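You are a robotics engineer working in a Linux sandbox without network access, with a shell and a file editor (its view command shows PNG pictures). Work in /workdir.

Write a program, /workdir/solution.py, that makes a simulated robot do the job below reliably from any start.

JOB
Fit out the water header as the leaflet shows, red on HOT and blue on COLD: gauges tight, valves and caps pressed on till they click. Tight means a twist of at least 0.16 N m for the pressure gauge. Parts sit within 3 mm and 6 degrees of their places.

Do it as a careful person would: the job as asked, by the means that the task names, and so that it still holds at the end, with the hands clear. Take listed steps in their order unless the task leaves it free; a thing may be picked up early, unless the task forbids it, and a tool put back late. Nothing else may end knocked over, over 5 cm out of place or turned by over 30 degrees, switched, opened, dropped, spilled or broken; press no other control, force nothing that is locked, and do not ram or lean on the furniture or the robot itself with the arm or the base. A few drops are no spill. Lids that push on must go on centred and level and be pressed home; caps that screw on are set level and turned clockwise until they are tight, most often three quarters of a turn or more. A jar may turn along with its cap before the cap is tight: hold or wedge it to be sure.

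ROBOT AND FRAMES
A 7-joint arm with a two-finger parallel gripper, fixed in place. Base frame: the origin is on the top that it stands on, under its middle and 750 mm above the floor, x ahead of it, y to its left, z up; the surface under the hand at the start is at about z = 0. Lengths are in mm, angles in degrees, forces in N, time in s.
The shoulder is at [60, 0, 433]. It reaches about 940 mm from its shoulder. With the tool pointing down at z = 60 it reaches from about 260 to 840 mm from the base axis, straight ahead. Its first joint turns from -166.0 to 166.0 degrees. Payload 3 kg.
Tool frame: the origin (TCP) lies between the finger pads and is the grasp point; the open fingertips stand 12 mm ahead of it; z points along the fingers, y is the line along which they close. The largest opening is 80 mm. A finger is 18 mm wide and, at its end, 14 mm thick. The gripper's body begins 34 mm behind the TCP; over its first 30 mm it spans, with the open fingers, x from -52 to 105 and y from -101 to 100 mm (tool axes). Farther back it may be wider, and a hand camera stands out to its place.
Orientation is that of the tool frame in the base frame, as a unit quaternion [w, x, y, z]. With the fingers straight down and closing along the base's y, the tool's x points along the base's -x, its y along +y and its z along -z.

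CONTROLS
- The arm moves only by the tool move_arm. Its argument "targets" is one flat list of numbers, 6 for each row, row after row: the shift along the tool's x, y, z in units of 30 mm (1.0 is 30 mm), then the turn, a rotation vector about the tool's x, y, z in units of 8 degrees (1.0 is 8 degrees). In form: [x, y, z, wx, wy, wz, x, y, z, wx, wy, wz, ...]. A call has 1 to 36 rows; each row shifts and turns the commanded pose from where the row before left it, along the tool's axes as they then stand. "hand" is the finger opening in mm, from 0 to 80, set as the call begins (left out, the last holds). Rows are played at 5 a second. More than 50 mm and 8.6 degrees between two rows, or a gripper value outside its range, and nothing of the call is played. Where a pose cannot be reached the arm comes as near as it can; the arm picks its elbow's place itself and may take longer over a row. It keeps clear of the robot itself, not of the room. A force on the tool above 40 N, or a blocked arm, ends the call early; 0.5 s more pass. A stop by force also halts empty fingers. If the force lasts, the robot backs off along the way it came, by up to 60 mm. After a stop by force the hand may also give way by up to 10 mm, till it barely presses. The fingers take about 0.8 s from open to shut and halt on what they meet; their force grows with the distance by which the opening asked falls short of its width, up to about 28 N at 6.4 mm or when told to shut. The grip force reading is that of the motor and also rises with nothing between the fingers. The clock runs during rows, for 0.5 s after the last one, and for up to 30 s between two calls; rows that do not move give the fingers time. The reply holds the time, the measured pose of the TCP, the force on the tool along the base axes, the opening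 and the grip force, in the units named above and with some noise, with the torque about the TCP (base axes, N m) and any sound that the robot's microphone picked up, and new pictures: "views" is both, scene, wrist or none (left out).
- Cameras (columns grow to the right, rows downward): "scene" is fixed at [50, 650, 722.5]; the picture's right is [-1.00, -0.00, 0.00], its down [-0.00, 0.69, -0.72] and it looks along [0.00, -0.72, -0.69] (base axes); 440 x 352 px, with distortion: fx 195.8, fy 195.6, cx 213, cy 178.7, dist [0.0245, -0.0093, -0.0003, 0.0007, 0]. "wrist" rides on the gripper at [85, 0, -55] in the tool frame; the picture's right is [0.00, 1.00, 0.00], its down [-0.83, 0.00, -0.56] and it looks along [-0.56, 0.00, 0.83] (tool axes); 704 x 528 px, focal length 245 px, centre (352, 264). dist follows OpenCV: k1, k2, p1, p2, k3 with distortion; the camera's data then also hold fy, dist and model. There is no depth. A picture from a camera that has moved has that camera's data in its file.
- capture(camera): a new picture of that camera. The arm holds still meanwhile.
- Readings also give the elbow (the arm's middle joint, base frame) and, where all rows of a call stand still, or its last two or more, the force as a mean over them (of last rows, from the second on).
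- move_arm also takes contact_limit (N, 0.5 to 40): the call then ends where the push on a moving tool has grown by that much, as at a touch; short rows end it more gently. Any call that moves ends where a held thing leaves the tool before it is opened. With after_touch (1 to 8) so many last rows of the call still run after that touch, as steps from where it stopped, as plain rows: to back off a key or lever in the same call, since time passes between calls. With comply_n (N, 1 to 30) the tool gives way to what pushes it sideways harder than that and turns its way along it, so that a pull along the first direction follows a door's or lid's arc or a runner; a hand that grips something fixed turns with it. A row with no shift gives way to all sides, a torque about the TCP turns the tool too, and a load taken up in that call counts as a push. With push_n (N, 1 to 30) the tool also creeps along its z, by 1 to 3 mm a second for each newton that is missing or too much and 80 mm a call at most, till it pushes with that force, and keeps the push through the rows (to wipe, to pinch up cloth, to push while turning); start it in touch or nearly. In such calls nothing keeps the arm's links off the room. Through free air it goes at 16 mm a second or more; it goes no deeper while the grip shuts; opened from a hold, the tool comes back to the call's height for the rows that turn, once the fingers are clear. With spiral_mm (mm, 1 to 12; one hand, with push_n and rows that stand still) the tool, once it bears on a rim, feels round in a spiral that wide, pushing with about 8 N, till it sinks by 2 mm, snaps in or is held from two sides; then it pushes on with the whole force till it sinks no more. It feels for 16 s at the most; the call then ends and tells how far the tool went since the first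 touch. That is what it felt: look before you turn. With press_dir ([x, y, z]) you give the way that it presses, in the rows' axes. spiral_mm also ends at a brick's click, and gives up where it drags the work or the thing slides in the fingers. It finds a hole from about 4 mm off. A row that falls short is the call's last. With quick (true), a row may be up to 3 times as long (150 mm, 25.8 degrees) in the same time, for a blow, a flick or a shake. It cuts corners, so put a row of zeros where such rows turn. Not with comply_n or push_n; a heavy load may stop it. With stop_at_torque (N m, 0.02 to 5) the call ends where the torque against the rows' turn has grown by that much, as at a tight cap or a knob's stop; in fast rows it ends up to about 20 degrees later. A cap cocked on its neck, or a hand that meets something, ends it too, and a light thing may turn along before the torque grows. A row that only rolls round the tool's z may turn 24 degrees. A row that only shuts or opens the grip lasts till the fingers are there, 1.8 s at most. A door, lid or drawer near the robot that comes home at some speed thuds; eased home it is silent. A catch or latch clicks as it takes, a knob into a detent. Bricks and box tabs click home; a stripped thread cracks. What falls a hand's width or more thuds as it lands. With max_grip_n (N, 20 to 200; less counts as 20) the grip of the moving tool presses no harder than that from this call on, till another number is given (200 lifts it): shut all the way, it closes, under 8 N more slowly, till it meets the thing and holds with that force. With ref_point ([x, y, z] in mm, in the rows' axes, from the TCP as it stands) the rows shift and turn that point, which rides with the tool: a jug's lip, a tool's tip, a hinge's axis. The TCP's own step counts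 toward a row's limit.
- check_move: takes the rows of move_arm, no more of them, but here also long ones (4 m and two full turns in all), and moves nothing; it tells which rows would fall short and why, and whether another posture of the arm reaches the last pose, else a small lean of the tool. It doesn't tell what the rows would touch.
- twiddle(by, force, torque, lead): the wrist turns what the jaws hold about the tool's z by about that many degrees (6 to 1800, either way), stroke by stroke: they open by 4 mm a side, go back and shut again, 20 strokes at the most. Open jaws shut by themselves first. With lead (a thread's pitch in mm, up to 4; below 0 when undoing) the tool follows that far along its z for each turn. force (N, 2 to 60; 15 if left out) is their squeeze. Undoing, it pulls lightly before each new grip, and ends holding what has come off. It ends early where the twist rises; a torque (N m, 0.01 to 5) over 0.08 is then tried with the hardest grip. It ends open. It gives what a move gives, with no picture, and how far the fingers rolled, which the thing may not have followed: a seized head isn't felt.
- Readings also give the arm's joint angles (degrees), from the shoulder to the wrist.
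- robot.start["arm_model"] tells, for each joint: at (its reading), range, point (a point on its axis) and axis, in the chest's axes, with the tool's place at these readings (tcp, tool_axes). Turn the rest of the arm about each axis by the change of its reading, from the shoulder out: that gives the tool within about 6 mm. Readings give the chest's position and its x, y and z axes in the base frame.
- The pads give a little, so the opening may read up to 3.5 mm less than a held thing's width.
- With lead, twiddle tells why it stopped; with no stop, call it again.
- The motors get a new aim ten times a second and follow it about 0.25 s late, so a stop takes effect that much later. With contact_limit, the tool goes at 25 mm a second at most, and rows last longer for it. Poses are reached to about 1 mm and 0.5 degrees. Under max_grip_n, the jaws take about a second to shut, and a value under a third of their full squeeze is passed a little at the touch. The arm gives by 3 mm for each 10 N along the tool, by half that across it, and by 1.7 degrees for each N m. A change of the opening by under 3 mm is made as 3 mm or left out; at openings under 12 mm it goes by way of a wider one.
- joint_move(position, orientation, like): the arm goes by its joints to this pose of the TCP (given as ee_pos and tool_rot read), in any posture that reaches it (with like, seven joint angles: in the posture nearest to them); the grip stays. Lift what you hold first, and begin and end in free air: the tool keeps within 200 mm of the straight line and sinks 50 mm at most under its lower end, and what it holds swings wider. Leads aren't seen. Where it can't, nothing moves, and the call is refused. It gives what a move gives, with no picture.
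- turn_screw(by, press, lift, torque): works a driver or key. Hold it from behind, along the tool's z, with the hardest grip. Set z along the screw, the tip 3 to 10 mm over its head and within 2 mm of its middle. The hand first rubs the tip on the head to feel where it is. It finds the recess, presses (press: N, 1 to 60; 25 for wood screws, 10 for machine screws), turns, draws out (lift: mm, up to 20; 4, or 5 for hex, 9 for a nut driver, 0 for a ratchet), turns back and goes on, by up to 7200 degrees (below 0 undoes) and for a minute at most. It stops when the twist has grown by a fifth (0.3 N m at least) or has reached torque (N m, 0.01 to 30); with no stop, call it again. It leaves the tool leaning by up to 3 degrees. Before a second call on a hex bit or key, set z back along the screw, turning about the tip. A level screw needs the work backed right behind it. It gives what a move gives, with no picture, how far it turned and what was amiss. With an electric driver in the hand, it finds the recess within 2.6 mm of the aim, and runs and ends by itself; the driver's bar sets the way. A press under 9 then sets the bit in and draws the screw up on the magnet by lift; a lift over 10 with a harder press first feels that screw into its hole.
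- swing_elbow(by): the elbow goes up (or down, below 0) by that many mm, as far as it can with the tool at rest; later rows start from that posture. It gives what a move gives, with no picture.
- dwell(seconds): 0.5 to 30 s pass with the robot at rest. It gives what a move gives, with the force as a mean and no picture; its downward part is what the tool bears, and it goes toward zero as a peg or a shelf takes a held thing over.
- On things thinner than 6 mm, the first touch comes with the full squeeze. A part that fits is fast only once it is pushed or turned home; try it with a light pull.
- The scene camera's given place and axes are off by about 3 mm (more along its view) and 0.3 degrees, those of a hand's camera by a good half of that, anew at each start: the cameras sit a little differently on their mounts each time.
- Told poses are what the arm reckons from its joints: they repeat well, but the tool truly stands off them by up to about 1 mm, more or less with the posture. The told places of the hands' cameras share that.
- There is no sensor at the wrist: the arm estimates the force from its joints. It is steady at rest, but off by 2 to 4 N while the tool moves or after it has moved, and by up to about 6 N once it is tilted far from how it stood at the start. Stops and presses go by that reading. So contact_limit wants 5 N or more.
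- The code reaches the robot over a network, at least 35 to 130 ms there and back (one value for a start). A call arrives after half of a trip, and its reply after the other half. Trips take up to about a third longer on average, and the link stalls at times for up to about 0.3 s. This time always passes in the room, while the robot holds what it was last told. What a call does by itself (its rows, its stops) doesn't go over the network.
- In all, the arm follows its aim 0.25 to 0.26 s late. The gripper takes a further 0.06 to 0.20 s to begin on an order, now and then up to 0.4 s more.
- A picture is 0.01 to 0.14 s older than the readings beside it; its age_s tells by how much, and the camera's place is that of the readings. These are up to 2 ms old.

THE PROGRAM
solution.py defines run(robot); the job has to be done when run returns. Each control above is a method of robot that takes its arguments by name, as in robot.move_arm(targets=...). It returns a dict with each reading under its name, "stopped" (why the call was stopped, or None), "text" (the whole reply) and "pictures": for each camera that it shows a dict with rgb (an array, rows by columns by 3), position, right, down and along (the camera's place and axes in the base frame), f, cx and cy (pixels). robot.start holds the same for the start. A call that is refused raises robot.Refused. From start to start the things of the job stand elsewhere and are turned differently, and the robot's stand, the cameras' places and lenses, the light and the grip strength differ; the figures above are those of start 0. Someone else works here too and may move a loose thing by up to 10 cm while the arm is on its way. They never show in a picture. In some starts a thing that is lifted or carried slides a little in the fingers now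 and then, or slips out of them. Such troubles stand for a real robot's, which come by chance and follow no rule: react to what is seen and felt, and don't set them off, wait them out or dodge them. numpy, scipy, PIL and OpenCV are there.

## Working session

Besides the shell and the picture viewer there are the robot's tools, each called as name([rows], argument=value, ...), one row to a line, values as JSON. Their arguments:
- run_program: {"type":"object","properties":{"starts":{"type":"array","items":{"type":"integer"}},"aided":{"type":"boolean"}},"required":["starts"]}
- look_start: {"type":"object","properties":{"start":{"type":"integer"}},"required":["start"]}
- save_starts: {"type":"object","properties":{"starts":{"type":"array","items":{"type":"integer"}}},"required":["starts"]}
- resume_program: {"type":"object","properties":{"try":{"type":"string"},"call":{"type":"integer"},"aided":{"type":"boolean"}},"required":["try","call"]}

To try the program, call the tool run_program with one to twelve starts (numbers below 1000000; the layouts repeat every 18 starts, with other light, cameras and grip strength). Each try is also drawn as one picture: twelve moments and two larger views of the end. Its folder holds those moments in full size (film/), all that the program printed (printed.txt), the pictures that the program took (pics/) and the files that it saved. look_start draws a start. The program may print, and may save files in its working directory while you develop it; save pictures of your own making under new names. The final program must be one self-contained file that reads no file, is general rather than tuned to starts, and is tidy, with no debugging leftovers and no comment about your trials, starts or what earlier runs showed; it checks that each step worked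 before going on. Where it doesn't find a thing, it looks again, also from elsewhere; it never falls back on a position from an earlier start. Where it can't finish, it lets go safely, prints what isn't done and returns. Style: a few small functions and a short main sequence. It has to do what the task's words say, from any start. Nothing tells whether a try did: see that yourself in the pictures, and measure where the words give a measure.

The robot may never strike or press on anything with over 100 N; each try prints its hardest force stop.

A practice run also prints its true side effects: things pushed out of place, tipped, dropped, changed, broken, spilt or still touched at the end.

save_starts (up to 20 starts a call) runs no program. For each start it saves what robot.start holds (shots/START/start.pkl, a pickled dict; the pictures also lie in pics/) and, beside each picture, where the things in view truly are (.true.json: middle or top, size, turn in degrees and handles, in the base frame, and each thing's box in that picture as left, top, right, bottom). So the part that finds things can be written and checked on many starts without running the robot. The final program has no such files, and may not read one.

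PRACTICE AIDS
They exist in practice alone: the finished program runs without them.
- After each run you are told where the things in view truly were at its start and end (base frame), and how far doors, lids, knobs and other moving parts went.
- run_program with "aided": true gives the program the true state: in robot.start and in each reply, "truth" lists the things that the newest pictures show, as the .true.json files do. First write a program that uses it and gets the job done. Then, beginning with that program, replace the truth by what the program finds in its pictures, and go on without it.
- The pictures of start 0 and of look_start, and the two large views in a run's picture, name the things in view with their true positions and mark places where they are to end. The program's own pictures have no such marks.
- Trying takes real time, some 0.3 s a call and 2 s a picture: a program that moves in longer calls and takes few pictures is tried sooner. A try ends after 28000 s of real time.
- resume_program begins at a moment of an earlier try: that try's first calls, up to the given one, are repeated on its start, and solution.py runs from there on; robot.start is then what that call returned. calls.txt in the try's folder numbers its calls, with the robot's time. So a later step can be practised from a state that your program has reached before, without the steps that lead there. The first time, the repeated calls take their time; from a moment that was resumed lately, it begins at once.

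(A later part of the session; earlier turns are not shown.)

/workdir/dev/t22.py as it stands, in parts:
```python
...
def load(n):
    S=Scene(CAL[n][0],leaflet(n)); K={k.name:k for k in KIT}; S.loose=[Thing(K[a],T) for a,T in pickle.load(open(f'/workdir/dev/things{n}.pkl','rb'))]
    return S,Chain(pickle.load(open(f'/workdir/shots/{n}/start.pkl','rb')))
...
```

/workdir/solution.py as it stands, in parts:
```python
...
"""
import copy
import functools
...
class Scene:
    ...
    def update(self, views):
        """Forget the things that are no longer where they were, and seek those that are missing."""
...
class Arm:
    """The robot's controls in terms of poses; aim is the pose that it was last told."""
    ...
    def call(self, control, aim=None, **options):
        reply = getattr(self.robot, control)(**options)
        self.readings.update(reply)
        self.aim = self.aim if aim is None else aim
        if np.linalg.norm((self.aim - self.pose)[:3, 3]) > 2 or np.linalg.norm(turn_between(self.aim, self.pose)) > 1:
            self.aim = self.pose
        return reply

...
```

View /workdir/view/a.png

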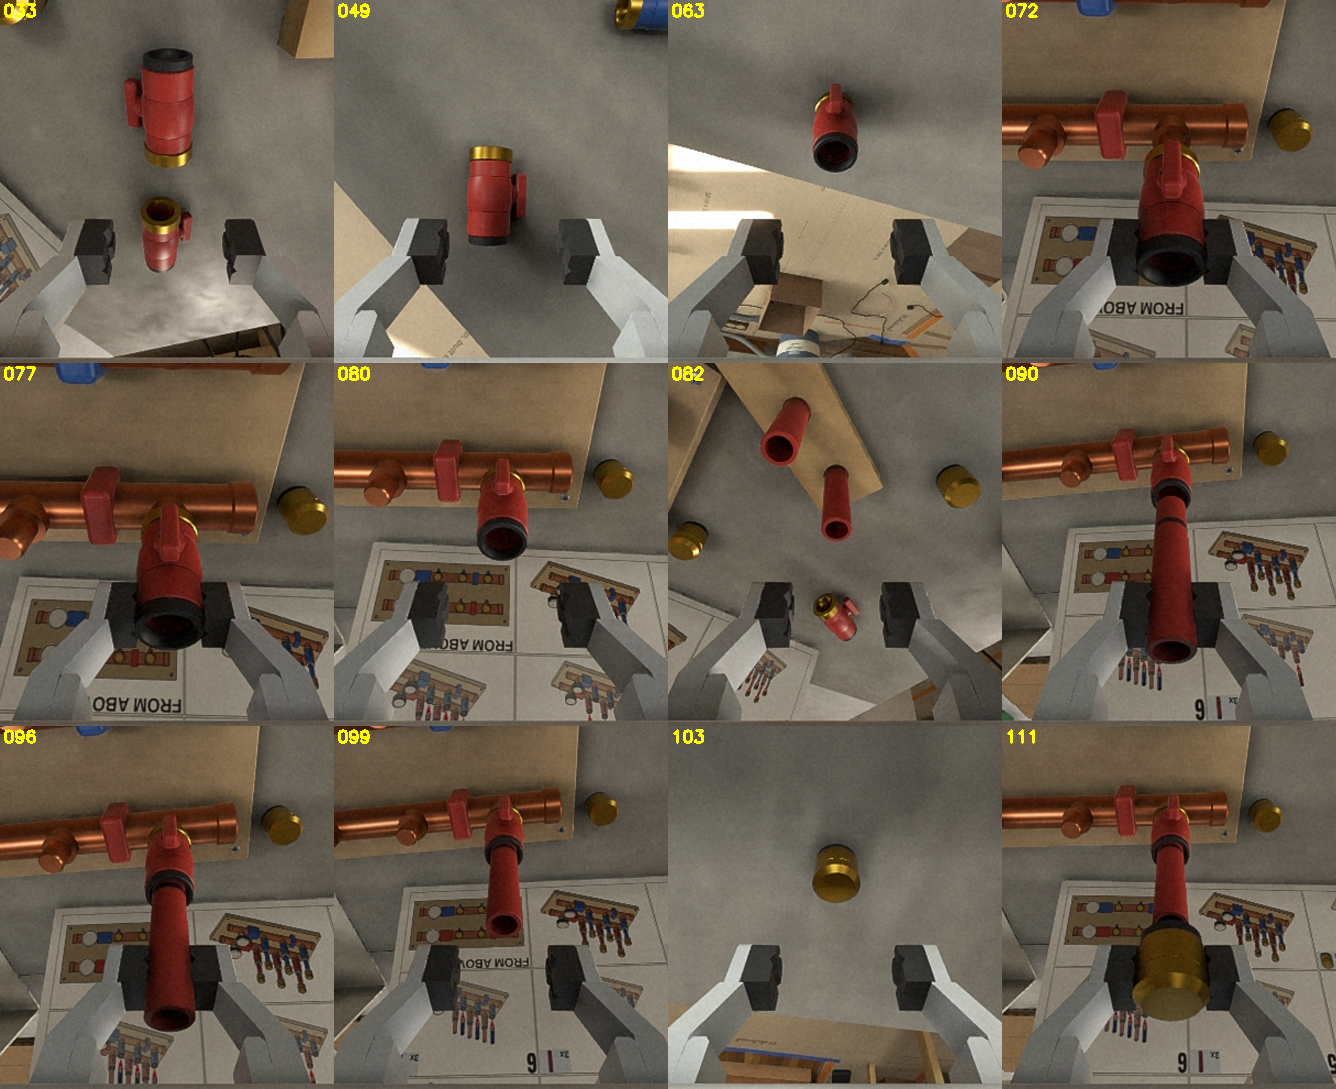

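```bash
cd /workdir; grep -E '^ #(58|74|91|93) ' runs/014_start1/printed.txt; grep -n -i -E 'heard|snap|click' runs/014_start1/printed.txt | cut -c1-200; grep -E 'SEAT' runs/014_start1/printed.txt | cut -c1-400; sed -n '55,60p;70,76p;88,95p' runs/014_start1/calls.txt | cut -c1-200; head -22 runs/014_start1/printed.txt | cut -c1-160
```

```text
 #58 move_arm {'push_n': 30, 'spiral_mm': 4} t 144.8 p [-75.5  43.2 108.1] F [0.6, 1.7, 2.9] gap 23.4 j [ 32  26   2 144  -5  10  -8] stopped in row 2: it sank and bears again, or is held from two sides; the commanded pose i {'the tool went since the first touch': '[-0.7, 0.8, -10.8]', 'heard': 'snap'}
 #74 move_arm {'push_n': 30, 'spiral_mm': 4} t 184.8 p [-74.6  44.2 159.7] F [2.4, 1.8, 10.1] gap 15.2 j [ 31  17   3 146  -2  16  -4]  {'the tool went since the first touch': '[0.5, -0.1, -1.6]'}
 #91 move_arm {'push_n': 30, 'spiral_mm': 4} t 232.7 p [-74.5  43.2 175. ] F [-0.9, 0.3, 9.0] gap 25.0 j [ 31  14   3 147  -2  18  -7]  {'the tool went since the first touch': '[-0.5, -0.7, -0.2]'}
 #93 move_arm {'hand': 44.0} t 234.3 p [-74.7  43.3 175.2] F [-0.8, -0.3, 1.2] gap 44.1 j [ 31  14   3 147  -2  18  -7]  {'heard': 'snap'}
65: #58 move_arm {'push_n': 30, 'spiral_mm': 4} t 144.8 p [-75.5  43.2 108.1] F [0.6, 1.7, 2.9] gap 23.4 j [ 32  26   2 144  -5  10  -8] stopped in row 2: it sank and bears again, or is held from two 
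80:heard: snap
155: #93 move_arm {'hand': 44.0} t 234.3 p [-74.7  43.3 175.2] F [-0.8, -0.3, 1.2] gap 44.1 j [ 31  14   3 147  -2  18  -7]  {'heard': 'snap'}
   SEAT [[-0.6992468667935159, -0.7148651170851196, -0.0046565710913995095, 430.7487098509606], [-0.7148783858831238, 0.6992451837566914, 0.0022508643251392298, 252.3972595544109], [0.0016470205191483843, 0.004902791852500593, -0.9999866248882833, 108.97008022075283], [0.0, 0.0, 0.0, 1.0]]
   SEAT [[-0.7755848796982139, -0.6312432658474497, -0.00018359126769087086, 429.7136961872836], [-0.63124328831242, 0.7755848080130248, 0.0003413794409898624, 252.26921570763565], [-7.310287511872593e-05, 0.0003806594881941967, -0.9999999248771589, 166.55618320925208], [0.0, 0.0, 0.0, 1.0]]
   SEAT [[-0.721684232339336, -0.6922220520423085, 0.000706724216856661, 430.17692007229266], [-0.6922215828069048, 0.7216845719072066, 0.0008117680794549374, 252.63640153629677], [-0.0010719557296413956, 9.663046725852616e-05, -0.9999994207865655, 173.82453599696498], [0.0, 0.0, 0.0, 1.0]]
55 137.5 s capture
56 138.7 s move_arm
57 141.1 s move_arm
58 144.8 s move_arm
59 144.8 s capture
60 145.9 s move_arm
70 161.9 s move_arm
71 162.0 s capture
72 163.2 s move_arm
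73 165.2 s move_arm
74 184.8 s move_arm
75 184.9 s capture
76 186.3 s move_arm
88 211.2 s capture
89 212.3 s move_arm
90 215.8 s move_arm
91 232.7 s move_arm
92 232.8 s capture
93 234.3 s move_arm
94 235.9 s move_arm
95 236.0 s capture
 #1 move_arm {} t 1.4 p [381.1 379.7 419.8] F [0.0, 0.4, -0.6] gap 80.0 j [ 49  -8   1 129   0  58  50]  
 #2 move_arm {'hand': 80.0} t 8.8 p [ 175.8 -433.9  400.3] F [1.0, 1.3, 3.3] gap 80.0 j [-11 -13 -61 128 -11  74  10]  
 #3 picture
 #4 move_arm {'hand': 80.0} t 11.5 p [ 418.1 -273.   399.8] F [-0.5, -0.7, 2.7] gap 80.0 j [  6  -8 -42 128  -5  74   4]  
 #5 picture
 #6 move_arm {'hand': 80.0} t 14.2 p [511.    1.  400.1] F [0.6, 1.1, -0.8] gap 80.0 j [ 23  -6 -22 128  -2  73   2]  
 #7 picture
 #8 move_arm {'hand': 80.0} t 16.9 p [417.8 275.3 399.7] F [0.4, -0.4, 0.2] gap 80.0 j [ 39  -6  -2 128   0  73   0]  
 #9 picture
 #10 move_arm {'hand': 80.0} t 19.6 p [177.7 436.2 399.6] F [-2.4, -1.5, 0.4] gap 80.0 j [ 56  -6  18 128   2  73  -2]  
 #11 picture
 #12 move_arm {'hand': 80.0} t 22.3 p [-111.1  417.4  399.9] F [1.2, 0.7, -0.4] gap 80.0 j [ 73  -8  38 128   4  73  -4]  
 #13 picture
 #14 move_arm {} t 29.0 p [488.8 134.8 169.2] F [-1.8, -0.7, 1.7] gap 80.0 j [  19   16   -1  146    1   18 -118]  
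 #15 picture
 #16 move_arm {} t 33.0 p [489.2 135.3 169.5] F [-1.1, 0.3, 2.1] gap 80.0 j [ 38  16 -18 146  15  19 -38]  
 #17 picture
 #18 move_arm {} t 37.0 p [489.  135.3 169.6] F [-0.2, 0.1, 0.5] gap 80.0 j [ 56  20 -34 145  31  22  40]  
 #19 picture
 #20 move_arm {'hand': 80.0} t 42.6 p [ 679.5 -140.6  269.3] F [-1.0, 1.3, -0.6] gap 80.0 j [ 15  32 -29 102   8  55 -61]  
 #21 picture
 #22 move_arm {'hand': 80.0} t 49.1 p [206.8 333.7 270.1] F [0.0, 2.2, -1.4] gap 80.0 j [ 67 -10  -2 156   5  44  16]  
```

```bash
cd /workdir; cat > dev/resume.py <<'E'
START=pickle.load(open('/workdir/shots/1/start.pkl','rb'))
_C=Chain
class Chain(_C):
    def __init__(s,start): _C.__init__(s,start if 'arm_model' in start else START)
E
cat > dev/exp4.py <<'E'
def run(robot):
    a=Arm(robot); a.call('dwell',seconds=.5); T=a.pose; z0=T[2,3]
    def rep(r): print(f"   z {r['ee_pos'][2]:.1f} xy {(a.pose-T)[:2,3]} F {r.get('mean force')} {r.get('heard','')} {r['stopped'] or ''} gap {a.gap}")
    for i in range(32):
        r=robot.move_arm(targets=[0,0,1.5/30,0,0,0]+[0]*18); a.readings.update(r); rep(r)
        if r['stopped'] or r['mean force'][2]>30: break
    for i in range(10):
        r=robot.move_arm(targets=[0,0,-2/30,0,0,0]+[0]*18); a.readings.update(r); rep(r)
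        if r['stopped'] or r['mean force'][2]<-8: break
E
cat src/*.py dev/resume.py dev/exp4.py | sed 's/^import copy/import copy,pickle/' > solution.py; echo 'np.set_printoptions(precision=1,suppress=True)' >> solution.py
```

```text
(no output)
```

resume_program(try="014_start1", call=72)

```text
start 1: the program ran to its end; ended at 217 s after 39 calls; force stops 0; side effects: pex pipe red2 is still touched; picture: runs/015_start1/film.png
truly, at the start (base frame, mm): red pipe stub middle [271.0, 188.0, 45.0], turned -70.0 degrees; red pipe stub middle [255.0, 235.0, 45.0], turned -70.0 degrees; red pipe stub middle [238.0, 282.0, 45.0], turned -70.0 degrees; blue pipe stub middle [614.0, -107.0, 45.0], turned -14.0 degrees; blue pipe stub middle [662.0, -119.0, 45.0], turned -14.0 degrees; blue pipe stub middle [711.0, -131.0, 45.0], turned -14.0 degrees; red valve middle [351.0, 65.0, 11.0], turned 16.0 degrees; test cap middle [148.0, 311.0, 14.0], turned -118.0 degrees; red valve middle [261.0, 459.0, 11.0], turned -163.0 degrees; test cap middle [300.0, 113.0, 14.0], turned 69.0 degrees; red valve middle [300.0, 361.0, 11.0], turned 19.0 degrees; test cap middle [377.0, 329.0, 14.0], turned 15.0 degrees; blue valve middle [447.0, -246.0, 11.0], turned 88.0 degrees; test cap middle [544.0, -397.0, 14.0], turned -176.0 degrees; blue valve middle [731.0, -274.0, 11.0], turned -173.0 degrees; test cap middle [350.0, -115.0, 14.0], turned 81.0 degrees
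truly, at the end (base frame, mm): red pipe stub middle [271.0, 188.0, 45.0], turned -70.0 degrees; red pipe stub middle [255.0, 235.0, 45.0], turned -70.0 degrees; red pipe stub middle [428.0, 251.0, 141.0], turned -113.0 degrees; blue pipe stub middle [614.0, -107.0, 45.0], turned -14.0 degrees; blue pipe stub middle [662.0, -119.0, 45.0], turned -14.0 degrees; blue pipe stub middle [711.0, -131.0, 45.0], turned -14.0 degrees; red valve middle [351.0, 65.0, 11.0], turned 16.0 degrees; test cap middle [148.0, 311.0, 14.0], turned -118.0 degrees; red valve middle [261.0, 459.0, 11.0], turned -163.0 degrees; test cap middle [300.0, 113.0, 14.0], turned 69.0 degrees; red valve middle [425.0, 248.0, 85.0], turned -44.0 degrees; test cap middle [377.0, 329.0, 14.0], turned 15.0 degrees; blue valve middle [447.0, -246.0, 11.0], turned 88.0 degrees; test cap middle [544.0, -397.0, 14.0], turned -176.0 degrees; blue valve middle [731.0, -274.0, 11.0], turned -173.0 degrees; test cap middle [350.0, -115.0, 14.0], turned 81.0 degrees
   z 188.9 xy [0.1 0.1] F [-0.68, -0.02, 0.33]   gap 15.2
   z 187.3 xy [0.1 0. ] F [-1.12, 0.55, 0.18]   gap 15.2
   z 185.6 xy [0.  0.1] F [-0.73, 0.97, 0.77]   gap 15.2
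   z 183.8 xy [0.  0.2] F [-0.23, 0.7, 0.61]   gap 15.2
   z 182.3 xy [0.1 0.1] F [-0.29, 0.73, 0.46]   gap 15.2
   z 181.5 xy [0.1 0.3] F [0.36, 0.03, 0.19]   gap 15.2
   z 179.7 xy [0.1 0.3] F [0.5, 0.06, 0.47]   gap 15.2
   z 178.6 xy [-0.1  0.8] F [1.6, 0.64, 1.97]   gap 15.2
   z 178.0 xy [-0.1  0.5] F [1.77, 1.67, 3.73]   gap 15.2
   z 175.4 xy [0.2 1. ] F [2.77, 1.46, 1.79]   gap 15.2
   z 174.4 xy [0.1 0.7] F [2.54, 1.77, 2.21]   gap 15.2
   z 171.5 xy [0.  0.9] F [1.06, 1.07, 1.37]   gap 15.2
   z 170.9 xy [-0.1  0.7] F [2.21, 1.78, 1.59]   gap 15.2
   z 169.5 xy [0.2 0.7] F [1.49, 2.84, 2.29]   gap 15.2
   z 167.3 xy [0.3 0.5] F [1.25, 1.33, 1.85]   gap 15.2
   z 165.8 xy [0.3 0.6] F [0.28, 1.35, 1.97]   gap 15.2
   z 164.8 xy [0.2 0.4] F [0.53, 2.18, 2.47]   gap 15.2
   z 162.9 xy [0.4 0.6] F [0.29, 0.67, 2.77]   gap 15.2
   z 161.8 xy [0.4 0.9] F [0.08, 0.42, 2.61]   gap 15.2
   z 161.4 xy [0.  0.8] F [2.02, 1.28, 5.21]   gap 15.2
   z 161.3 xy [0.7 0.9] F [-0.69, 0.0, 10.86]   gap 15.2
   z 161.3 xy [0.5 0.8] F [0.05, 0.67, 13.12]   gap 15.2
   z 161.2 xy [0.7 1.1] F [-0.6, 0.35, 17.44]   gap 15.2
   z 161.1 xy [0.9 1.3] F [-1.54, -0.05, 20.49]   gap 15.2
   z 161.0 xy [1.2 1.4] F [-2.27, -0.72, 23.1]   gap 15.2
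   z 160.9 xy [1.7 1.3] F [-2.83, 0.09, 27.62]   gap 15.2
   z 161.0 xy [1.9 1.8] F [-2.0, -0.36, 29.68]   gap 15.2
   z 160.5 xy [2.7 2.5] F [-2.31, -0.69, 33.85]   gap 15.2
   z 160.5 xy [2.7 2.2] F [-1.56, 0.9, 29.53]   gap 15.2
   z 160.6 xy [2.7 2.4] F [-0.6, 0.25, 24.83]   gap 15.2
   z 160.6 xy [2.3 2.1] F [0.74, 1.75, 19.57]   gap 15.2
   z 160.5 xy [1.8 1.5] F [1.63, 2.01, 14.8]   gap 15.2
   z 160.9 xy [1.1 1.5] F [2.15, 3.12, 9.78]   gap 15.2
   z 161.0 xy [0.6 1.1] F [2.57, 3.2, 4.89]   gap 15.2
   z 161.5 xy [-0.2  1. ] F [2.61, 2.85, 2.26]   gap 15.2
   z 163.8 xy [0.2 0.7] F [0.86, 1.92, 2.18]   gap 15.2
   z 166.2 xy [0.4 0.4] F [0.02, 1.46, 2.58]   gap 15.2
   z 168.0 xy [0.2 0.8] F [0.19, -0.58, 3.14]   gap 15.2
```

resume_program(try="014_start1", call=89)

```text
start 1: the program ran to its end; ended at 264 s after 37 calls; force stops 0; side effects: pex cap blue0 is still touched; picture: runs/016_start1/film.png
truly, at the start (base frame, mm): red pipe stub middle [271.0, 188.0, 45.0], turned -70.0 degrees; red pipe stub middle [255.0, 235.0, 45.0], turned -70.0 degrees; red pipe stub middle [238.0, 282.0, 45.0], turned -70.0 degrees; blue pipe stub middle [614.0, -107.0, 45.0], turned -14.0 degrees; blue pipe stub middle [662.0, -119.0, 45.0], turned -14.0 degrees; blue pipe stub middle [711.0, -131.0, 45.0], turned -14.0 degrees; red valve middle [351.0, 65.0, 11.0], turned 16.0 degrees; test cap middle [148.0, 311.0, 14.0], turned -118.0 degrees; red valve middle [261.0, 459.0, 11.0], turned -163.0 degrees; test cap middle [300.0, 113.0, 14.0], turned 69.0 degrees; red valve middle [300.0, 361.0, 11.0], turned 19.0 degrees; test cap middle [377.0, 329.0, 14.0], turned 15.0 degrees; blue valve middle [447.0, -246.0, 11.0], turned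 88.0 degrees; test cap middle [544.0, -397.0, 14.0], turned -176.0 degrees; blue valve middle [731.0, -274.0, 11.0], turned -173.0 degrees; test cap middle [350.0, -115.0, 14.0], turned 81.0 degrees
truly, at the end (base frame, mm): red pipe stub middle [271.0, 188.0, 45.0], turned -70.0 degrees; red pipe stub middle [255.0, 235.0, 45.0], turned -70.0 degrees; red pipe stub middle [429.0, 252.0, 140.0], turned -112.0 degrees; blue pipe stub middle [614.0, -107.0, 45.0], turned -14.0 degrees; blue pipe stub middle [662.0, -119.0, 45.0], turned -14.0 degrees; blue pipe stub middle [711.0, -131.0, 45.0], turned -14.0 degrees; red valve middle [351.0, 65.0, 11.0], turned 16.0 degrees; test cap middle [148.0, 311.0, 14.0], turned -118.0 degrees; red valve middle [261.0, 459.0, 11.0], turned -163.0 degrees; test cap middle [300.0, 113.0, 14.0], turned 69.0 degrees; red valve middle [425.0, 249.0, 85.0], turned -51.0 degrees; test cap middle [377.0, 329.0, 14.0], turned 15.0 degrees; blue valve middle [447.0, -246.0, 11.0], turned 88.0 degrees; test cap middle [429.0, 252.0, 175.0], turned -100.0 degrees; blue valve middle [731.0, -274.0, 11.0], turned -173.0 degrees; test cap middle [350.0, -115.0, 14.0], turned 81.0 degrees
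   z 196.9 xy [0.1 0.1] F [0.4, -0.12, 2.28]   gap 25.0
   z 195.2 xy [0.1 0. ] F [0.88, -0.38, 2.52]   gap 25.0
   z 194.0 xy [0.1 0.1] F [0.46, -0.58, 2.48]   gap 25.0
   z 192.1 xy [0.1 0.3] F [-0.12, -0.48, 2.2]   gap 25.0
   z 191.1 xy [0.2 0. ] F [-0.39, -0.67, 2.57]   gap 25.0
   z 189.5 xy [0.3 0.3] F [0.08, -0.72, 2.6]   gap 25.0
   z 187.6 xy [0.1 0.3] F [-0.02, -0.81, 3.07]   gap 25.0
   z 186.4 xy [0.3 0.2] F [-0.26, -0.82, 3.46]   gap 25.0
   z 184.8 xy [0.1 0.2] F [0.1, -0.5, 4.18]   gap 25.0
   z 183.8 xy [0.3 0.3] F [-0.21, -0.72, 4.08]   gap 25.0
   z 181.9 xy [0.2 0.1] F [-0.03, -1.01, 3.67]   gap 25.0
   z 180.1 xy [0.2 0.4] F [-0.44, -0.82, 3.38]   gap 25.0
   z 179.0 xy [0.2 0.3] F [-0.37, -0.45, 3.15]   gap 25.0
   z 177.1 xy [0.2 0.3] F [-0.19, 0.3, 3.53]   gap 25.0
   z 176.2 xy [0.2 0.3] F [0.02, 0.98, 3.43]   gap 25.0
   z 175.5 xy [0.7 0.7] F [0.52, 0.42, 6.47]   gap 25.0
   z 175.4 xy [1.2 0.9] F [0.64, 0.06, 8.44]   gap 25.0
   z 174.8 xy [1.3 0.9] F [0.27, 0.06, 12.58]   gap 25.0
   z 174.7 xy [1.4 1. ] F [0.15, 0.22, 14.6]   gap 25.0
   z 174.6 xy [1.9 1.7] F [-0.37, -0.16, 16.37]   gap 25.0
   z 173.7 xy [2.1 2.1] F [-1.47, -1.34, 18.26] snap  gap 25.0
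   z 173.6 xy [2.3 1.9] F [-1.7, -0.67, 20.53]   gap 25.0
   z 173.5 xy [2.2 2.2] F [-1.43, -1.32, 24.92]   gap 25.0
   z 173.4 xy [3.1 2.8] F [-1.48, -1.39, 27.34]   gap 25.0
   z 173.3 xy [3.4 2.7] F [-1.54, -0.5, 29.26]   gap 25.0
   z 173.0 xy [3.8 3.2] F [-0.59, -0.86, 32.81]   gap 25.0
   z 173.0 xy [3.7 3.3] F [0.34, -0.61, 28.32]   gap 25.0
   z 173.0 xy [3.6 3. ] F [0.54, 0.35, 23.54]   gap 25.0
   z 173.2 xy [3.  2.5] F [2.12, 1.36, 18.73]   gap 25.0
   z 173.2 xy [2.8 2.4] F [2.21, 0.65, 14.47]   gap 25.0
   z 173.2 xy [2.2 2.1] F [2.9, 0.93, 9.74]   gap 25.0
   z 173.3 xy [1.7 1.2] F [2.77, 2.27, 5.64]   gap 25.0
   z 173.5 xy [1. 1.] F [3.69, 1.96, 2.12]   gap 25.0
   z 175.2 xy [0.7 0.3] F [3.14, 2.21, -0.18]   gap 25.0
   z 177.1 xy [0.7 0.6] F [2.0, 0.89, -0.28]   gap 25.0
   z 179.2 xy [0.9 0.7] F [1.92, 0.78, -0.73]   gap 25.0
```

resume_program(try="014_start1", call=56)

```text
start 1: the program ran to its end; ended at 182 s after 31 calls; force stops 0; side effects: pex valve red2 is still touched; picture: runs/017_start1/film.png
truly, at the start (base frame, mm): red pipe stub middle [271.0, 188.0, 45.0], turned -70.0 degrees; red pipe stub middle [255.0, 235.0, 45.0], turned -70.0 degrees; red pipe stub middle [238.0, 282.0, 45.0], turned -70.0 degrees; blue pipe stub middle [614.0, -107.0, 45.0], turned -14.0 degrees; blue pipe stub middle [662.0, -119.0, 45.0], turned -14.0 degrees; blue pipe stub middle [711.0, -131.0, 45.0], turned -14.0 degrees; red valve middle [351.0, 65.0, 11.0], turned 16.0 degrees; test cap middle [148.0, 311.0, 14.0], turned -118.0 degrees; red valve middle [261.0, 459.0, 11.0], turned -163.0 degrees; test cap middle [300.0, 113.0, 14.0], turned 69.0 degrees; red valve middle [300.0, 361.0, 11.0], turned 19.0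 degrees; test cap middle [377.0, 329.0, 14.0], turned 15.0 degrees; blue valve middle [447.0, -246.0, 11.0], turned 88.0 degrees; test cap middle [544.0, -397.0, 14.0], turned -176.0 degrees; blue valve middle [731.0, -274.0, 11.0], turned -173.0 degrees; test cap middle [350.0, -115.0, 14.0], turned 81.0 degrees
truly, at the end (base frame, mm): red pipe stub middle [271.0, 188.0, 45.0], turned -70.0 degrees; red pipe stub middle [255.0, 235.0, 45.0], turned -70.0 degrees; red pipe stub middle [238.0, 282.0, 45.0], turned -70.0 degrees; blue pipe stub middle [614.0, -107.0, 45.0], turned -14.0 degrees; blue pipe stub middle [662.0, -119.0, 45.0], turned -14.0 degrees; blue pipe stub middle [711.0, -131.0, 45.0], turned -14.0 degrees; red valve middle [351.0, 65.0, 11.0], turned 16.0 degrees; test cap middle [148.0, 311.0, 14.0], turned -118.0 degrees; red valve middle [261.0, 459.0, 11.0], turned -163.0 degrees; test cap middle [300.0, 113.0, 14.0], turned 69.0 degrees; red valve middle [425.0, 248.0, 86.0], turned -45.0 degrees; test cap middle [377.0, 329.0, 14.0], turned 15.0 degrees; blue valve middle [447.0, -246.0, 11.0], turned 88.0 degrees; test cap middle [544.0, -397.0, 14.0], turned -176.0 degrees; blue valve middle [731.0, -274.0, 11.0], turned -173.0 degrees; test cap middle [350.0, -115.0, 14.0], turned 81.0 degrees
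   z 128.7 xy [0.1 0.1] F [-0.56, 0.71, 0.67]   gap 23.4
   z 127.2 xy [0. 0.] F [0.25, 0.54, 0.13]   gap 23.4
   z 125.5 xy [-0.1  0. ] F [0.71, 1.1, 0.34]   gap 23.4
   z 123.9 xy [-0.3  0.1] F [0.46, 0.32, 0.07]   gap 23.4
   z 122.8 xy [-0.2 -0.1] F [0.12, 0.3, 0.09]   gap 23.4
   z 121.6 xy [-0.1  0.3] F [0.06, 0.76, 0.96]   gap 23.4
   z 120.7 xy [-0.4  0.5] F [0.6, 2.29, 3.0]   gap 23.4
   z 119.7 xy [-0.2  0.6] F [0.34, 0.69, 3.88]   gap 23.4
   z 118.9 xy [-0.3  0.4] F [-0.02, 1.69, 6.52]   gap 23.4
   z 116.4 xy [-0.4  0.5] F [0.5, 2.04, 4.78]   gap 23.4
   z 115.0 xy [-0.5  0.4] F [0.25, 1.69, 3.79]   gap 23.4
   z 114.2 xy [-0.4  0.6] F [-0.3, 1.85, 6.14]   gap 23.4
   z 113.7 xy [-0.3  0.7] F [-0.99, 1.81, 8.93]   gap 23.4
   z 113.6 xy [-0.3  0.7] F [-1.55, 1.31, 11.66]   gap 23.4
   z 113.1 xy [-0.3  0.7] F [-2.17, 0.82, 14.17]   gap 23.4
   z 112.7 xy [-0.2  0.8] F [-2.8, 0.38, 16.62]   gap 23.4
   z 112.3 xy [-0.2  0.8] F [-3.34, -0.09, 19.24]   gap 23.4
   z 108.2 xy [-0.3  0.7] F [-2.51, 0.54, 15.74] snap  gap 23.4
   z 108.2 xy [-0.4  0.7] F [-2.89, 0.04, 17.8]   gap 23.4
   z 108.1 xy [-0.3  0.8] F [-4.39, -0.8, 23.14]   gap 23.4
   z 108.1 xy [-0.3  0.9] F [-5.08, -1.2, 25.77]   gap 23.4
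   z 108.0 xy [-0.2  1. ] F [-6.83, -2.18, 31.15]   gap 23.4
   z 108.0 xy [-0.2  1. ] F [-5.5, -1.55, 25.99]   gap 23.4
   z 108.0 xy [-0.3  1. ] F [-3.98, -0.52, 20.56]   gap 23.4
   z 108.0 xy [-0.3  1. ] F [-2.39, 0.48, 15.13]   gap 23.4
   z 108.1 xy [-0.3  0.9] F [-0.79, 1.49, 9.7]   gap 23.4
   z 108.1 xy [-0.4  0.9] F [0.78, 2.48, 4.26]   gap 23.4
   z 108.1 xy [-0.4  0.8] F [2.41, 3.48, -1.16]   gap 23.4
   z 108.1 xy [-0.5  0.7] F [3.99, 4.34, -6.51]   gap 23.4
   z 109.6 xy [-0.9  0.6] F [3.63, 4.81, -8.26]   gap 23.4
```

```bash
cd /workdir; ls; wc -l src/*.py dev/*.py; cat src/a_base.py src/b_shapes.py src/c_models.py
```

```text
dev
pics
runs
shots
solution.py
src
start0
view
    80 src/a_base.py
   100 src/b_shapes.py
    81 src/c_models.py
   290 src/d_vision.py
   168 src/e_scene.py
   126 src/f_arm.py
   211 src/g_plan.py
   201 src/h_job.py
    47 dev/base.py
    19 dev/collect.py
    19 dev/dbg.py
    25 dev/exp1.py
    20 dev/exp2.py
     5 dev/exp3.py
     9 dev/exp4.py
    27 dev/exp_common.py
    22 dev/g.py
    58 dev/lib.py
    22 dev/models.py
    11 dev/mont.py
     4 dev/resume.py
    60 dev/shapefit.py
    11 dev/sheet.py
    18 dev/t1.py
     8 dev/t10.py
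    61 dev/t11.py
     9 dev/t12.py
    25 dev/t13.py
    23 dev/t14.py
     7 dev/t15.py
     3 dev/t16.py
     9 dev/t17.py
     6 dev/t18.py
    16 dev/t19.py
    11 dev/t2.py
    22 dev/t20.py
    13 dev/t21.py
    25 dev/t22.py
    11 dev/t23.py
    32 dev/t24.py
    19 dev/t25.py
     5 dev/t3.py
     9 dev/t4.py
     8 dev/t5.py
     7 dev/t6.py
    11 dev/t7.py
    12 dev/t8.py
     8 dev/t9.py
  1994 total
"""Fit out the water header: gauges, valves, pipe stubs and test caps, in the leaflet's order.

Lengths are mm, angles degrees. Poses are 4x4 matrices in the base frame. A part's own z runs
from its foot to its top; a valve's lever points along its own x.
"""
import copy
import functools
import itertools

import cv2
import numpy as np
from scipy.spatial import cKDTree
from scipy.spatial.transform import Rotation

X, Y, Z = np.eye(3)


# ---------------------------------------------------------------- geometry

def pose(at=(0, 0, 0), turn=(0, 0, 0)):
    """The pose at a point, turned by a rotation vector."""
    T = np.eye(4)
    T[:3, :3] = cv2.Rodrigues(np.radians(np.asarray(turn, float)))[0]
    T[:3, 3] = at
    return T


def inverse(T):
    out = np.eye(4)
    out[:3, :3] = T[:3, :3].T
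    out[:3, 3] = -T[:3, 3] @ T[:3, :3]
    return out


def apply(T, points):
    return np.asarray(points, float) @ T[:3, :3].T + T[:3, 3]


def shifted(T, by):
    return pose(by) @ T


def unit(v):
    return v / np.maximum(np.linalg.norm(v, axis=-1, keepdims=True), 1e-9)


def heading(v):
    return np.degrees(np.arctan2(v[1], v[0]))


def towards(angle):
    return np.array([np.cos(np.radians(angle)), np.sin(np.radians(angle)), 0.0])


def angle_between(a, b):
    return np.degrees(np.arccos(np.clip(unit(a) @ unit(b), -1, 1)))


def turn_between(A, B):
    """The rotation vector, in A's axes, that turns A into B."""
    return Rotation.from_matrix(A[:3, :3].T @ B[:3, :3]).as_rotvec(degrees=True)


def spaced(path, step, turn=8.0):
    """The path with poses put in, so that none is more than a step or a turn from the one before."""
    out = [path[0]]
    for A, B in zip(path, path[1:]):
        shift, swing = B[:3, 3] - A[:3, 3], turn_between(A, B)
        n = int(max(np.linalg.norm(shift) / step, np.linalg.norm(swing) / turn)) + 1
        out += [shifted(A @ pose(turn=swing * t), shift * t) for t in np.arange(1, n + 1) / n]
    return out


def wrapped(angle):
    return (angle + 180) % 360 - 180


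def hand_pose(at, yaw, pitch=0.0, roll=0.0):
    """Fingers down, the camera looking towards yaw; pitch swings the fingers that way."""
    return pose(at, Z * yaw) @ pose(turn=X * roll) @ pose(turn=Y * (180 - pitch))


# ---------------------------------------------------------------- shapes

PAINTS = RED, BLUE, BRASS, COPPER, WOOD, BLACK, WHITE = range(7)
NOTHING = -1


class Piece:
    """A convex solid of one paint between two polygons."""

    def __init__(self, paint, foot, top):
        self.paint, n = paint, len(foot)
        self.corners = np.vstack([foot, top])
        self.middle = self.corners.mean(0)
        self.radius = np.linalg.norm(self.corners - self.middle, axis=1).max()
        after = np.roll(np.arange(n), -1)
        end = unit(np.cross(top[1] - top[0], top[2] - top[1]))
        self.normals = np.vstack([unit(np.cross(foot[after] - foot, top - foot)), -end, end])
        self.offsets = (self.normals * np.vstack([foot, foot[:1], top[:1]])).sum(1)
        self.edges = [edge for i, j in enumerate(after) for edge in
                      ((foot[i], foot[j], i, n), (top[i], top[j], i, n + 1), (foot[j], top[j], i, j))]
        self.faces = [(foot[i], foot[j], top[j], top[i]) for i, j in enumerate(after)]
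        for ring in (foot, top):
            self.faces += [(ring[i], ring[j], ring.mean(0), ring.mean(0)) for i, j in enumerate(after)]
        self.face_normals = self.normals[np.r_[0:n, [n] * n, [n + 1] * n]]


def drum(paint, z0, z1, r0, r1=None, at=np.eye(4), sides=24):
    angles = np.arange(sides) * 2 * np.pi / sides
    ring = np.c_[np.cos(angles), np.sin(angles), 0 * angles] * (1 + (np.pi / sides) ** 2 / 6)
    return Piece(paint, apply(at, ring * r0 + Z * z0), apply(at, ring * (r1 or r0) + Z * z1))


def block(paint, xs, ys, zs):
    ring = np.array([[xs[i], ys[j], 0.0] for i, j in ((0, 0), (1, 0), (1, 1), (0, 1))])
    return Piece(paint, ring + Z * zs[0], ring + Z * zs[1])


def taper(foot, top, at=np.eye(4)):
    """A solid between two level rectangles, each given as (xs, ys, z)."""
    return Piece(WHITE, *(apply(at, block(WHITE, xs, ys, (z, z + 1)).corners[:4]) for xs, ys, z in (foot, top)))


class Shape:
    """Pieces joined into one thing, with points spread along its edges and over its skin."""

    def __init__(self, pieces, edge_step=1.5, skin_step=4.0, dots=110):
        self.pieces = pieces
        edges, skin = [], []
        for piece in pieces:
            for a, b, i, j in piece.edges:
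                n = max(1, round(np.linalg.norm(b - a) / edge_step))
                edges += [np.r_[a + (b - a) * t, unit(b - a), piece.normals[i], piece.normals[j],
                                piece.middle, piece.paint] for t in (np.arange(n) + 0.5) / n]
            for (a, b, c, d), normal in zip(piece.faces, piece.face_normals):
                area = np.linalg.norm(np.cross(c - a, d - b)) / 2
                m, n = (max(1, round(np.linalg.norm(side) / skin_step)) for side in (b - a, d - a))
                for s, t in itertools.product((np.arange(m) + 0.5) / m, (np.arange(n) + 0.5) / n):
                    point = (a + (b - a) * s) * (1 - t) + (d + (c - d) * s) * t
                    share = area / (m * n) * (2 * (1 - t) if (c == d).all() else 1)
                    skin.append(np.r_[point, normal, share, piece.paint])
        self.edges, skin = np.array(edges), np.array(skin)
        self.skin = skin[~self.contains(skin[:, :3] + 0.3 * skin[:, 3:6])]
        sharp = (self.edges[:, 6:9] * self.edges[:, 9:12]).sum(1) < 0.6
        self.points = np.vstack([self.skin[:, :3], self.edges[sharp, :3][::2]])
        area = np.cumsum(self.skin[:, 6])
        self.dots = self.skin[np.searchsorted(area, (np.arange(dots) + 0.5) / dots * area[-1])]
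        self.dots[:, 6] = area[-1] / dots

    def contains(self, points):
        return np.any([(points @ p.normals.T < p.offsets).all(1) for p in self.pieces], axis=0)

    def cast(self, eye, points):
        """Paint first met by the rays from eye through points, and where (1 at the point)."""
        rays = points - eye
        paint, reach = np.full(len(rays), NOTHING), np.full(len(rays), np.inf)
        for p in self.pieces:
            near = np.linalg.norm(np.cross(unit(rays), p.middle - eye), axis=1) < p.radius
            near = np.flatnonzero(near)
            slope = rays[near] @ p.normals.T + 1e-12
            t = (p.offsets - p.normals @ eye) / slope
            enter, leave = np.where(slope < 0, t, 0).max(1), np.where(slope > 0, t, np.inf).min(1)
            hit = (enter < leave) & (enter < reach[near])
            paint[near[hit]], reach[near[hit]] = p.paint, enter[hit]
        return paint, reach

    def outline(self, eye, focal):
        """Seen borders between paints: points, outward directions, inner and outer paints."""
        sight = self.edges[:, :3] - eye
        e = self.edges[(sight * self.edges[:, 6:9]).sum(1) * (sight * self.edges[:, 9:12]).sum(1) < 0]
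        points, paint = e[:, :3], e[:, 15].astype(int)
        out = unit(np.cross(e[:, 3:6], points - eye))
        out *= np.sign((out * (points - e[:, 12:15])).sum(1, keepdims=True))
        far = np.linalg.norm(points - eye, axis=1)
        pixel = out * far[:, None] / focal
        _, reach = self.cast(eye, points + 0.1 * pixel)
        inner, outer = self.cast(eye, points - pixel)[0], self.cast(eye, points + 1.5 * pixel)[0]
        seen = (inner == paint) & (outer != paint) & ((1 - reach) * far < 1.0)
        return points[seen], out[seen], paint[seen], outer[seen]


# ---------------------------------------------------------------- the things of the job

# The header's frame: origin between the middle spigots, x towards the gauges, y towards HOT.
SPIGOT_TOP, NIPPLE_TOP, NIPPLE_X, SPIGOT_XS = 72.5, 68.0, 165.0, (-75.0, 0.0, 75.0)
ROW_Y = {RED: 42.0, BLUE: -42.0}
BOARD = block(WOOD, (-139.7, 239.3), (-84.7, 84.7), (0, 18.1))
BENCH_X, BENCH_Y = (-545, 645), (-545, 150)


def header_shape():
    pieces = [BOARD]
    for paint, y in ROW_Y.items():
        along, nipple = pose((0, y, 36.2), Y * 90), pose((NIPPLE_X, y, 0))
        pieces += [drum(COPPER, *size, at=along)
                   for size in ((-121, 216, 13.1), (-121.1, -109.2, 14.6), (204.1, 216.1, 14.6))]
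        pieces += [block(paint, xs, (y - 16.8, y + 16.8), (18, 50.7)) for xs in ((-45.2, -30.8), (96.8, 139.3))]
        pieces += [drum(BRASS, 42, 56.5, 11.4, at=nipple), drum(BRASS, 56.5, NIPPLE_TOP, 5.8, at=nipple)]
        for spigot in (pose((x, y, 0)) for x in SPIGOT_XS):
            pieces += [drum(COPPER, 42, 56.5, 11.4, at=spigot), drum(COPPER, 56.5, SPIGOT_TOP, 7.7, at=spigot)]
    return Shape(pieces, 3, 6, 600)


HEADER = header_shape()
LEAFLET_X = -165
LEAFLET = Shape([taper(((-290, 280), (0, 30), 0), ((-290, 280), (150, 180), 260))], 3, 10)
BACK_SIGN = Shape([block(WHITE, (138, 568), (134, 200), (0, 5)), taper(((136, 568), (314, 330), 0), ((136, 568), (176, 196), 260))]
                  + [taper(((x - 7, x + 7), (138, 320), 0), ((x - 7, x + 7), (212, 226), 185)) for x in (225, 479)], 3, 12)
ROBOT_STAND = Shape([block(BLACK, (-200, 147), (-130, 215), (60, 100))], 3, 14)


class Kind:
    """A sort of thing: its shape, the ways it rests (tilt, roll), its width between the pads,
    where along it they may hold it, and the tilt from which it still comes to stand."""

    def __init__(self, name, paint, pieces, stances, width=0.0, holds=(), sway=0.0):
        self.name, self.paint, self.stances, self.width, self.holds = name, paint, stances, width, holds
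        self.shape, self.sway = Shape(pieces), sway
        self.corners = np.vstack([piece.corners for piece in pieces])
        self.length = self.corners[:, 2].max()
        self.middle = Z * self.length / 2


def valve(name, paint):
    profile = ((8.4, 12.7), (15.5, 12.7), (21.4, 13.65), (32.7, 13.65), (38.7, 12.7), (52.1, 12.7))
    pieces = [drum(paint, z0, z1, r0, r1) for (z0, r0), (z1, r1) in zip(profile, profile[1:])]
    pieces += [drum(BRASS, 0, 1, 12.7, 13.7), drum(BRASS, 1, 8.4, 13.7), drum(BLACK, 52.1, 57, 11.85),
               drum(paint, 12, 18, 4, at=pose(Z * 28, Y * 90), sides=12),
               block(paint, (17.5, 24.3), (-3.1, 3.1), (14.9, 41.5))]
    return Kind(name, paint, pieces, ((90, 65), (90, -65), (0, 0), (180, 0)), 25, (48.5, 50, 51.5, 5), 10)


def stub(name, paint):
    return Kind(name, paint, [drum(paint, 0, 80, 7.85)], ((0, 0), (90, 0)), 16, (69, 40, 11), 6)


VALVES = {RED: valve("red valve", RED), BLUE: valve("blue valve", BLUE)}
STUBS = {RED: stub("red stub", RED), BLUE: stub("blue stub", BLUE)}
CAP = Kind("cap", BRASS, [drum(BLACK, 0, 5.1, 12), drum(BRASS, 5.1, 24.2, 12.9), drum(BRASS, 24.2, 27.2, 12.9, 10)],
           ((0, 0), (90, 0), (180, 0)), 26, (16.5, 11), 20)
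GAUGE = Kind("gauge", WHITE, [drum(BRASS, 0, 17.3, 12), drum(BLACK, 17.3, 19.3, 21.5, 24.5), drum(BLACK, 19.3, 37.8, 24.55),
                              drum(BLACK, 37.8, 38.7, 24.55, 22.8), drum(WHITE, 38.3, 38.8, 22.1)],
             ((0, 0), (40, 0), (90, 0), (180, 0)), 50, (28.3,), 17)
RACK = Kind("rack", WOOD, [block(WOOD, (-75, 75), (-25, 25), (0, 24))], ((0, 0),))
HOLES = ((-50, 0, 5), (0, 0, 5), (50, 0, 5))
KIT = {VALVES[RED]: 3, VALVES[BLUE]: 3, CAP: 6, GAUGE: 2, RACK: 2, STUBS[RED]: 3, STUBS[BLUE]: 3}


VALVE_SEAT = 56.5
STUB_SEAT = 94.5
CAP_SEAT = 155.5


def steps():
    """The leaflet's order: each part, its seat on the header and the height of what it goes on."""
    rows = [(paint, x, y) for paint, y in ROW_Y.items() for x in SPIGOT_XS]
    return ([(GAUGE, pose((NIPPLE_X, y, 56.3)), NIPPLE_TOP) for y in ROW_Y.values()]
            + [(VALVES[paint], pose((x, y, VALVE_SEAT), -Z * 90), SPIGOT_TOP) for paint, x, y in rows]
            + [(STUBS[paint], pose((x, y, STUB_SEAT)), VALVE_SEAT + VALVES[paint].length) for paint, x, y in rows]
            + [(CAP, pose((x, y, CAP_SEAT)), STUB_SEAT + STUBS[paint].length) for paint, x, y in rows])
```

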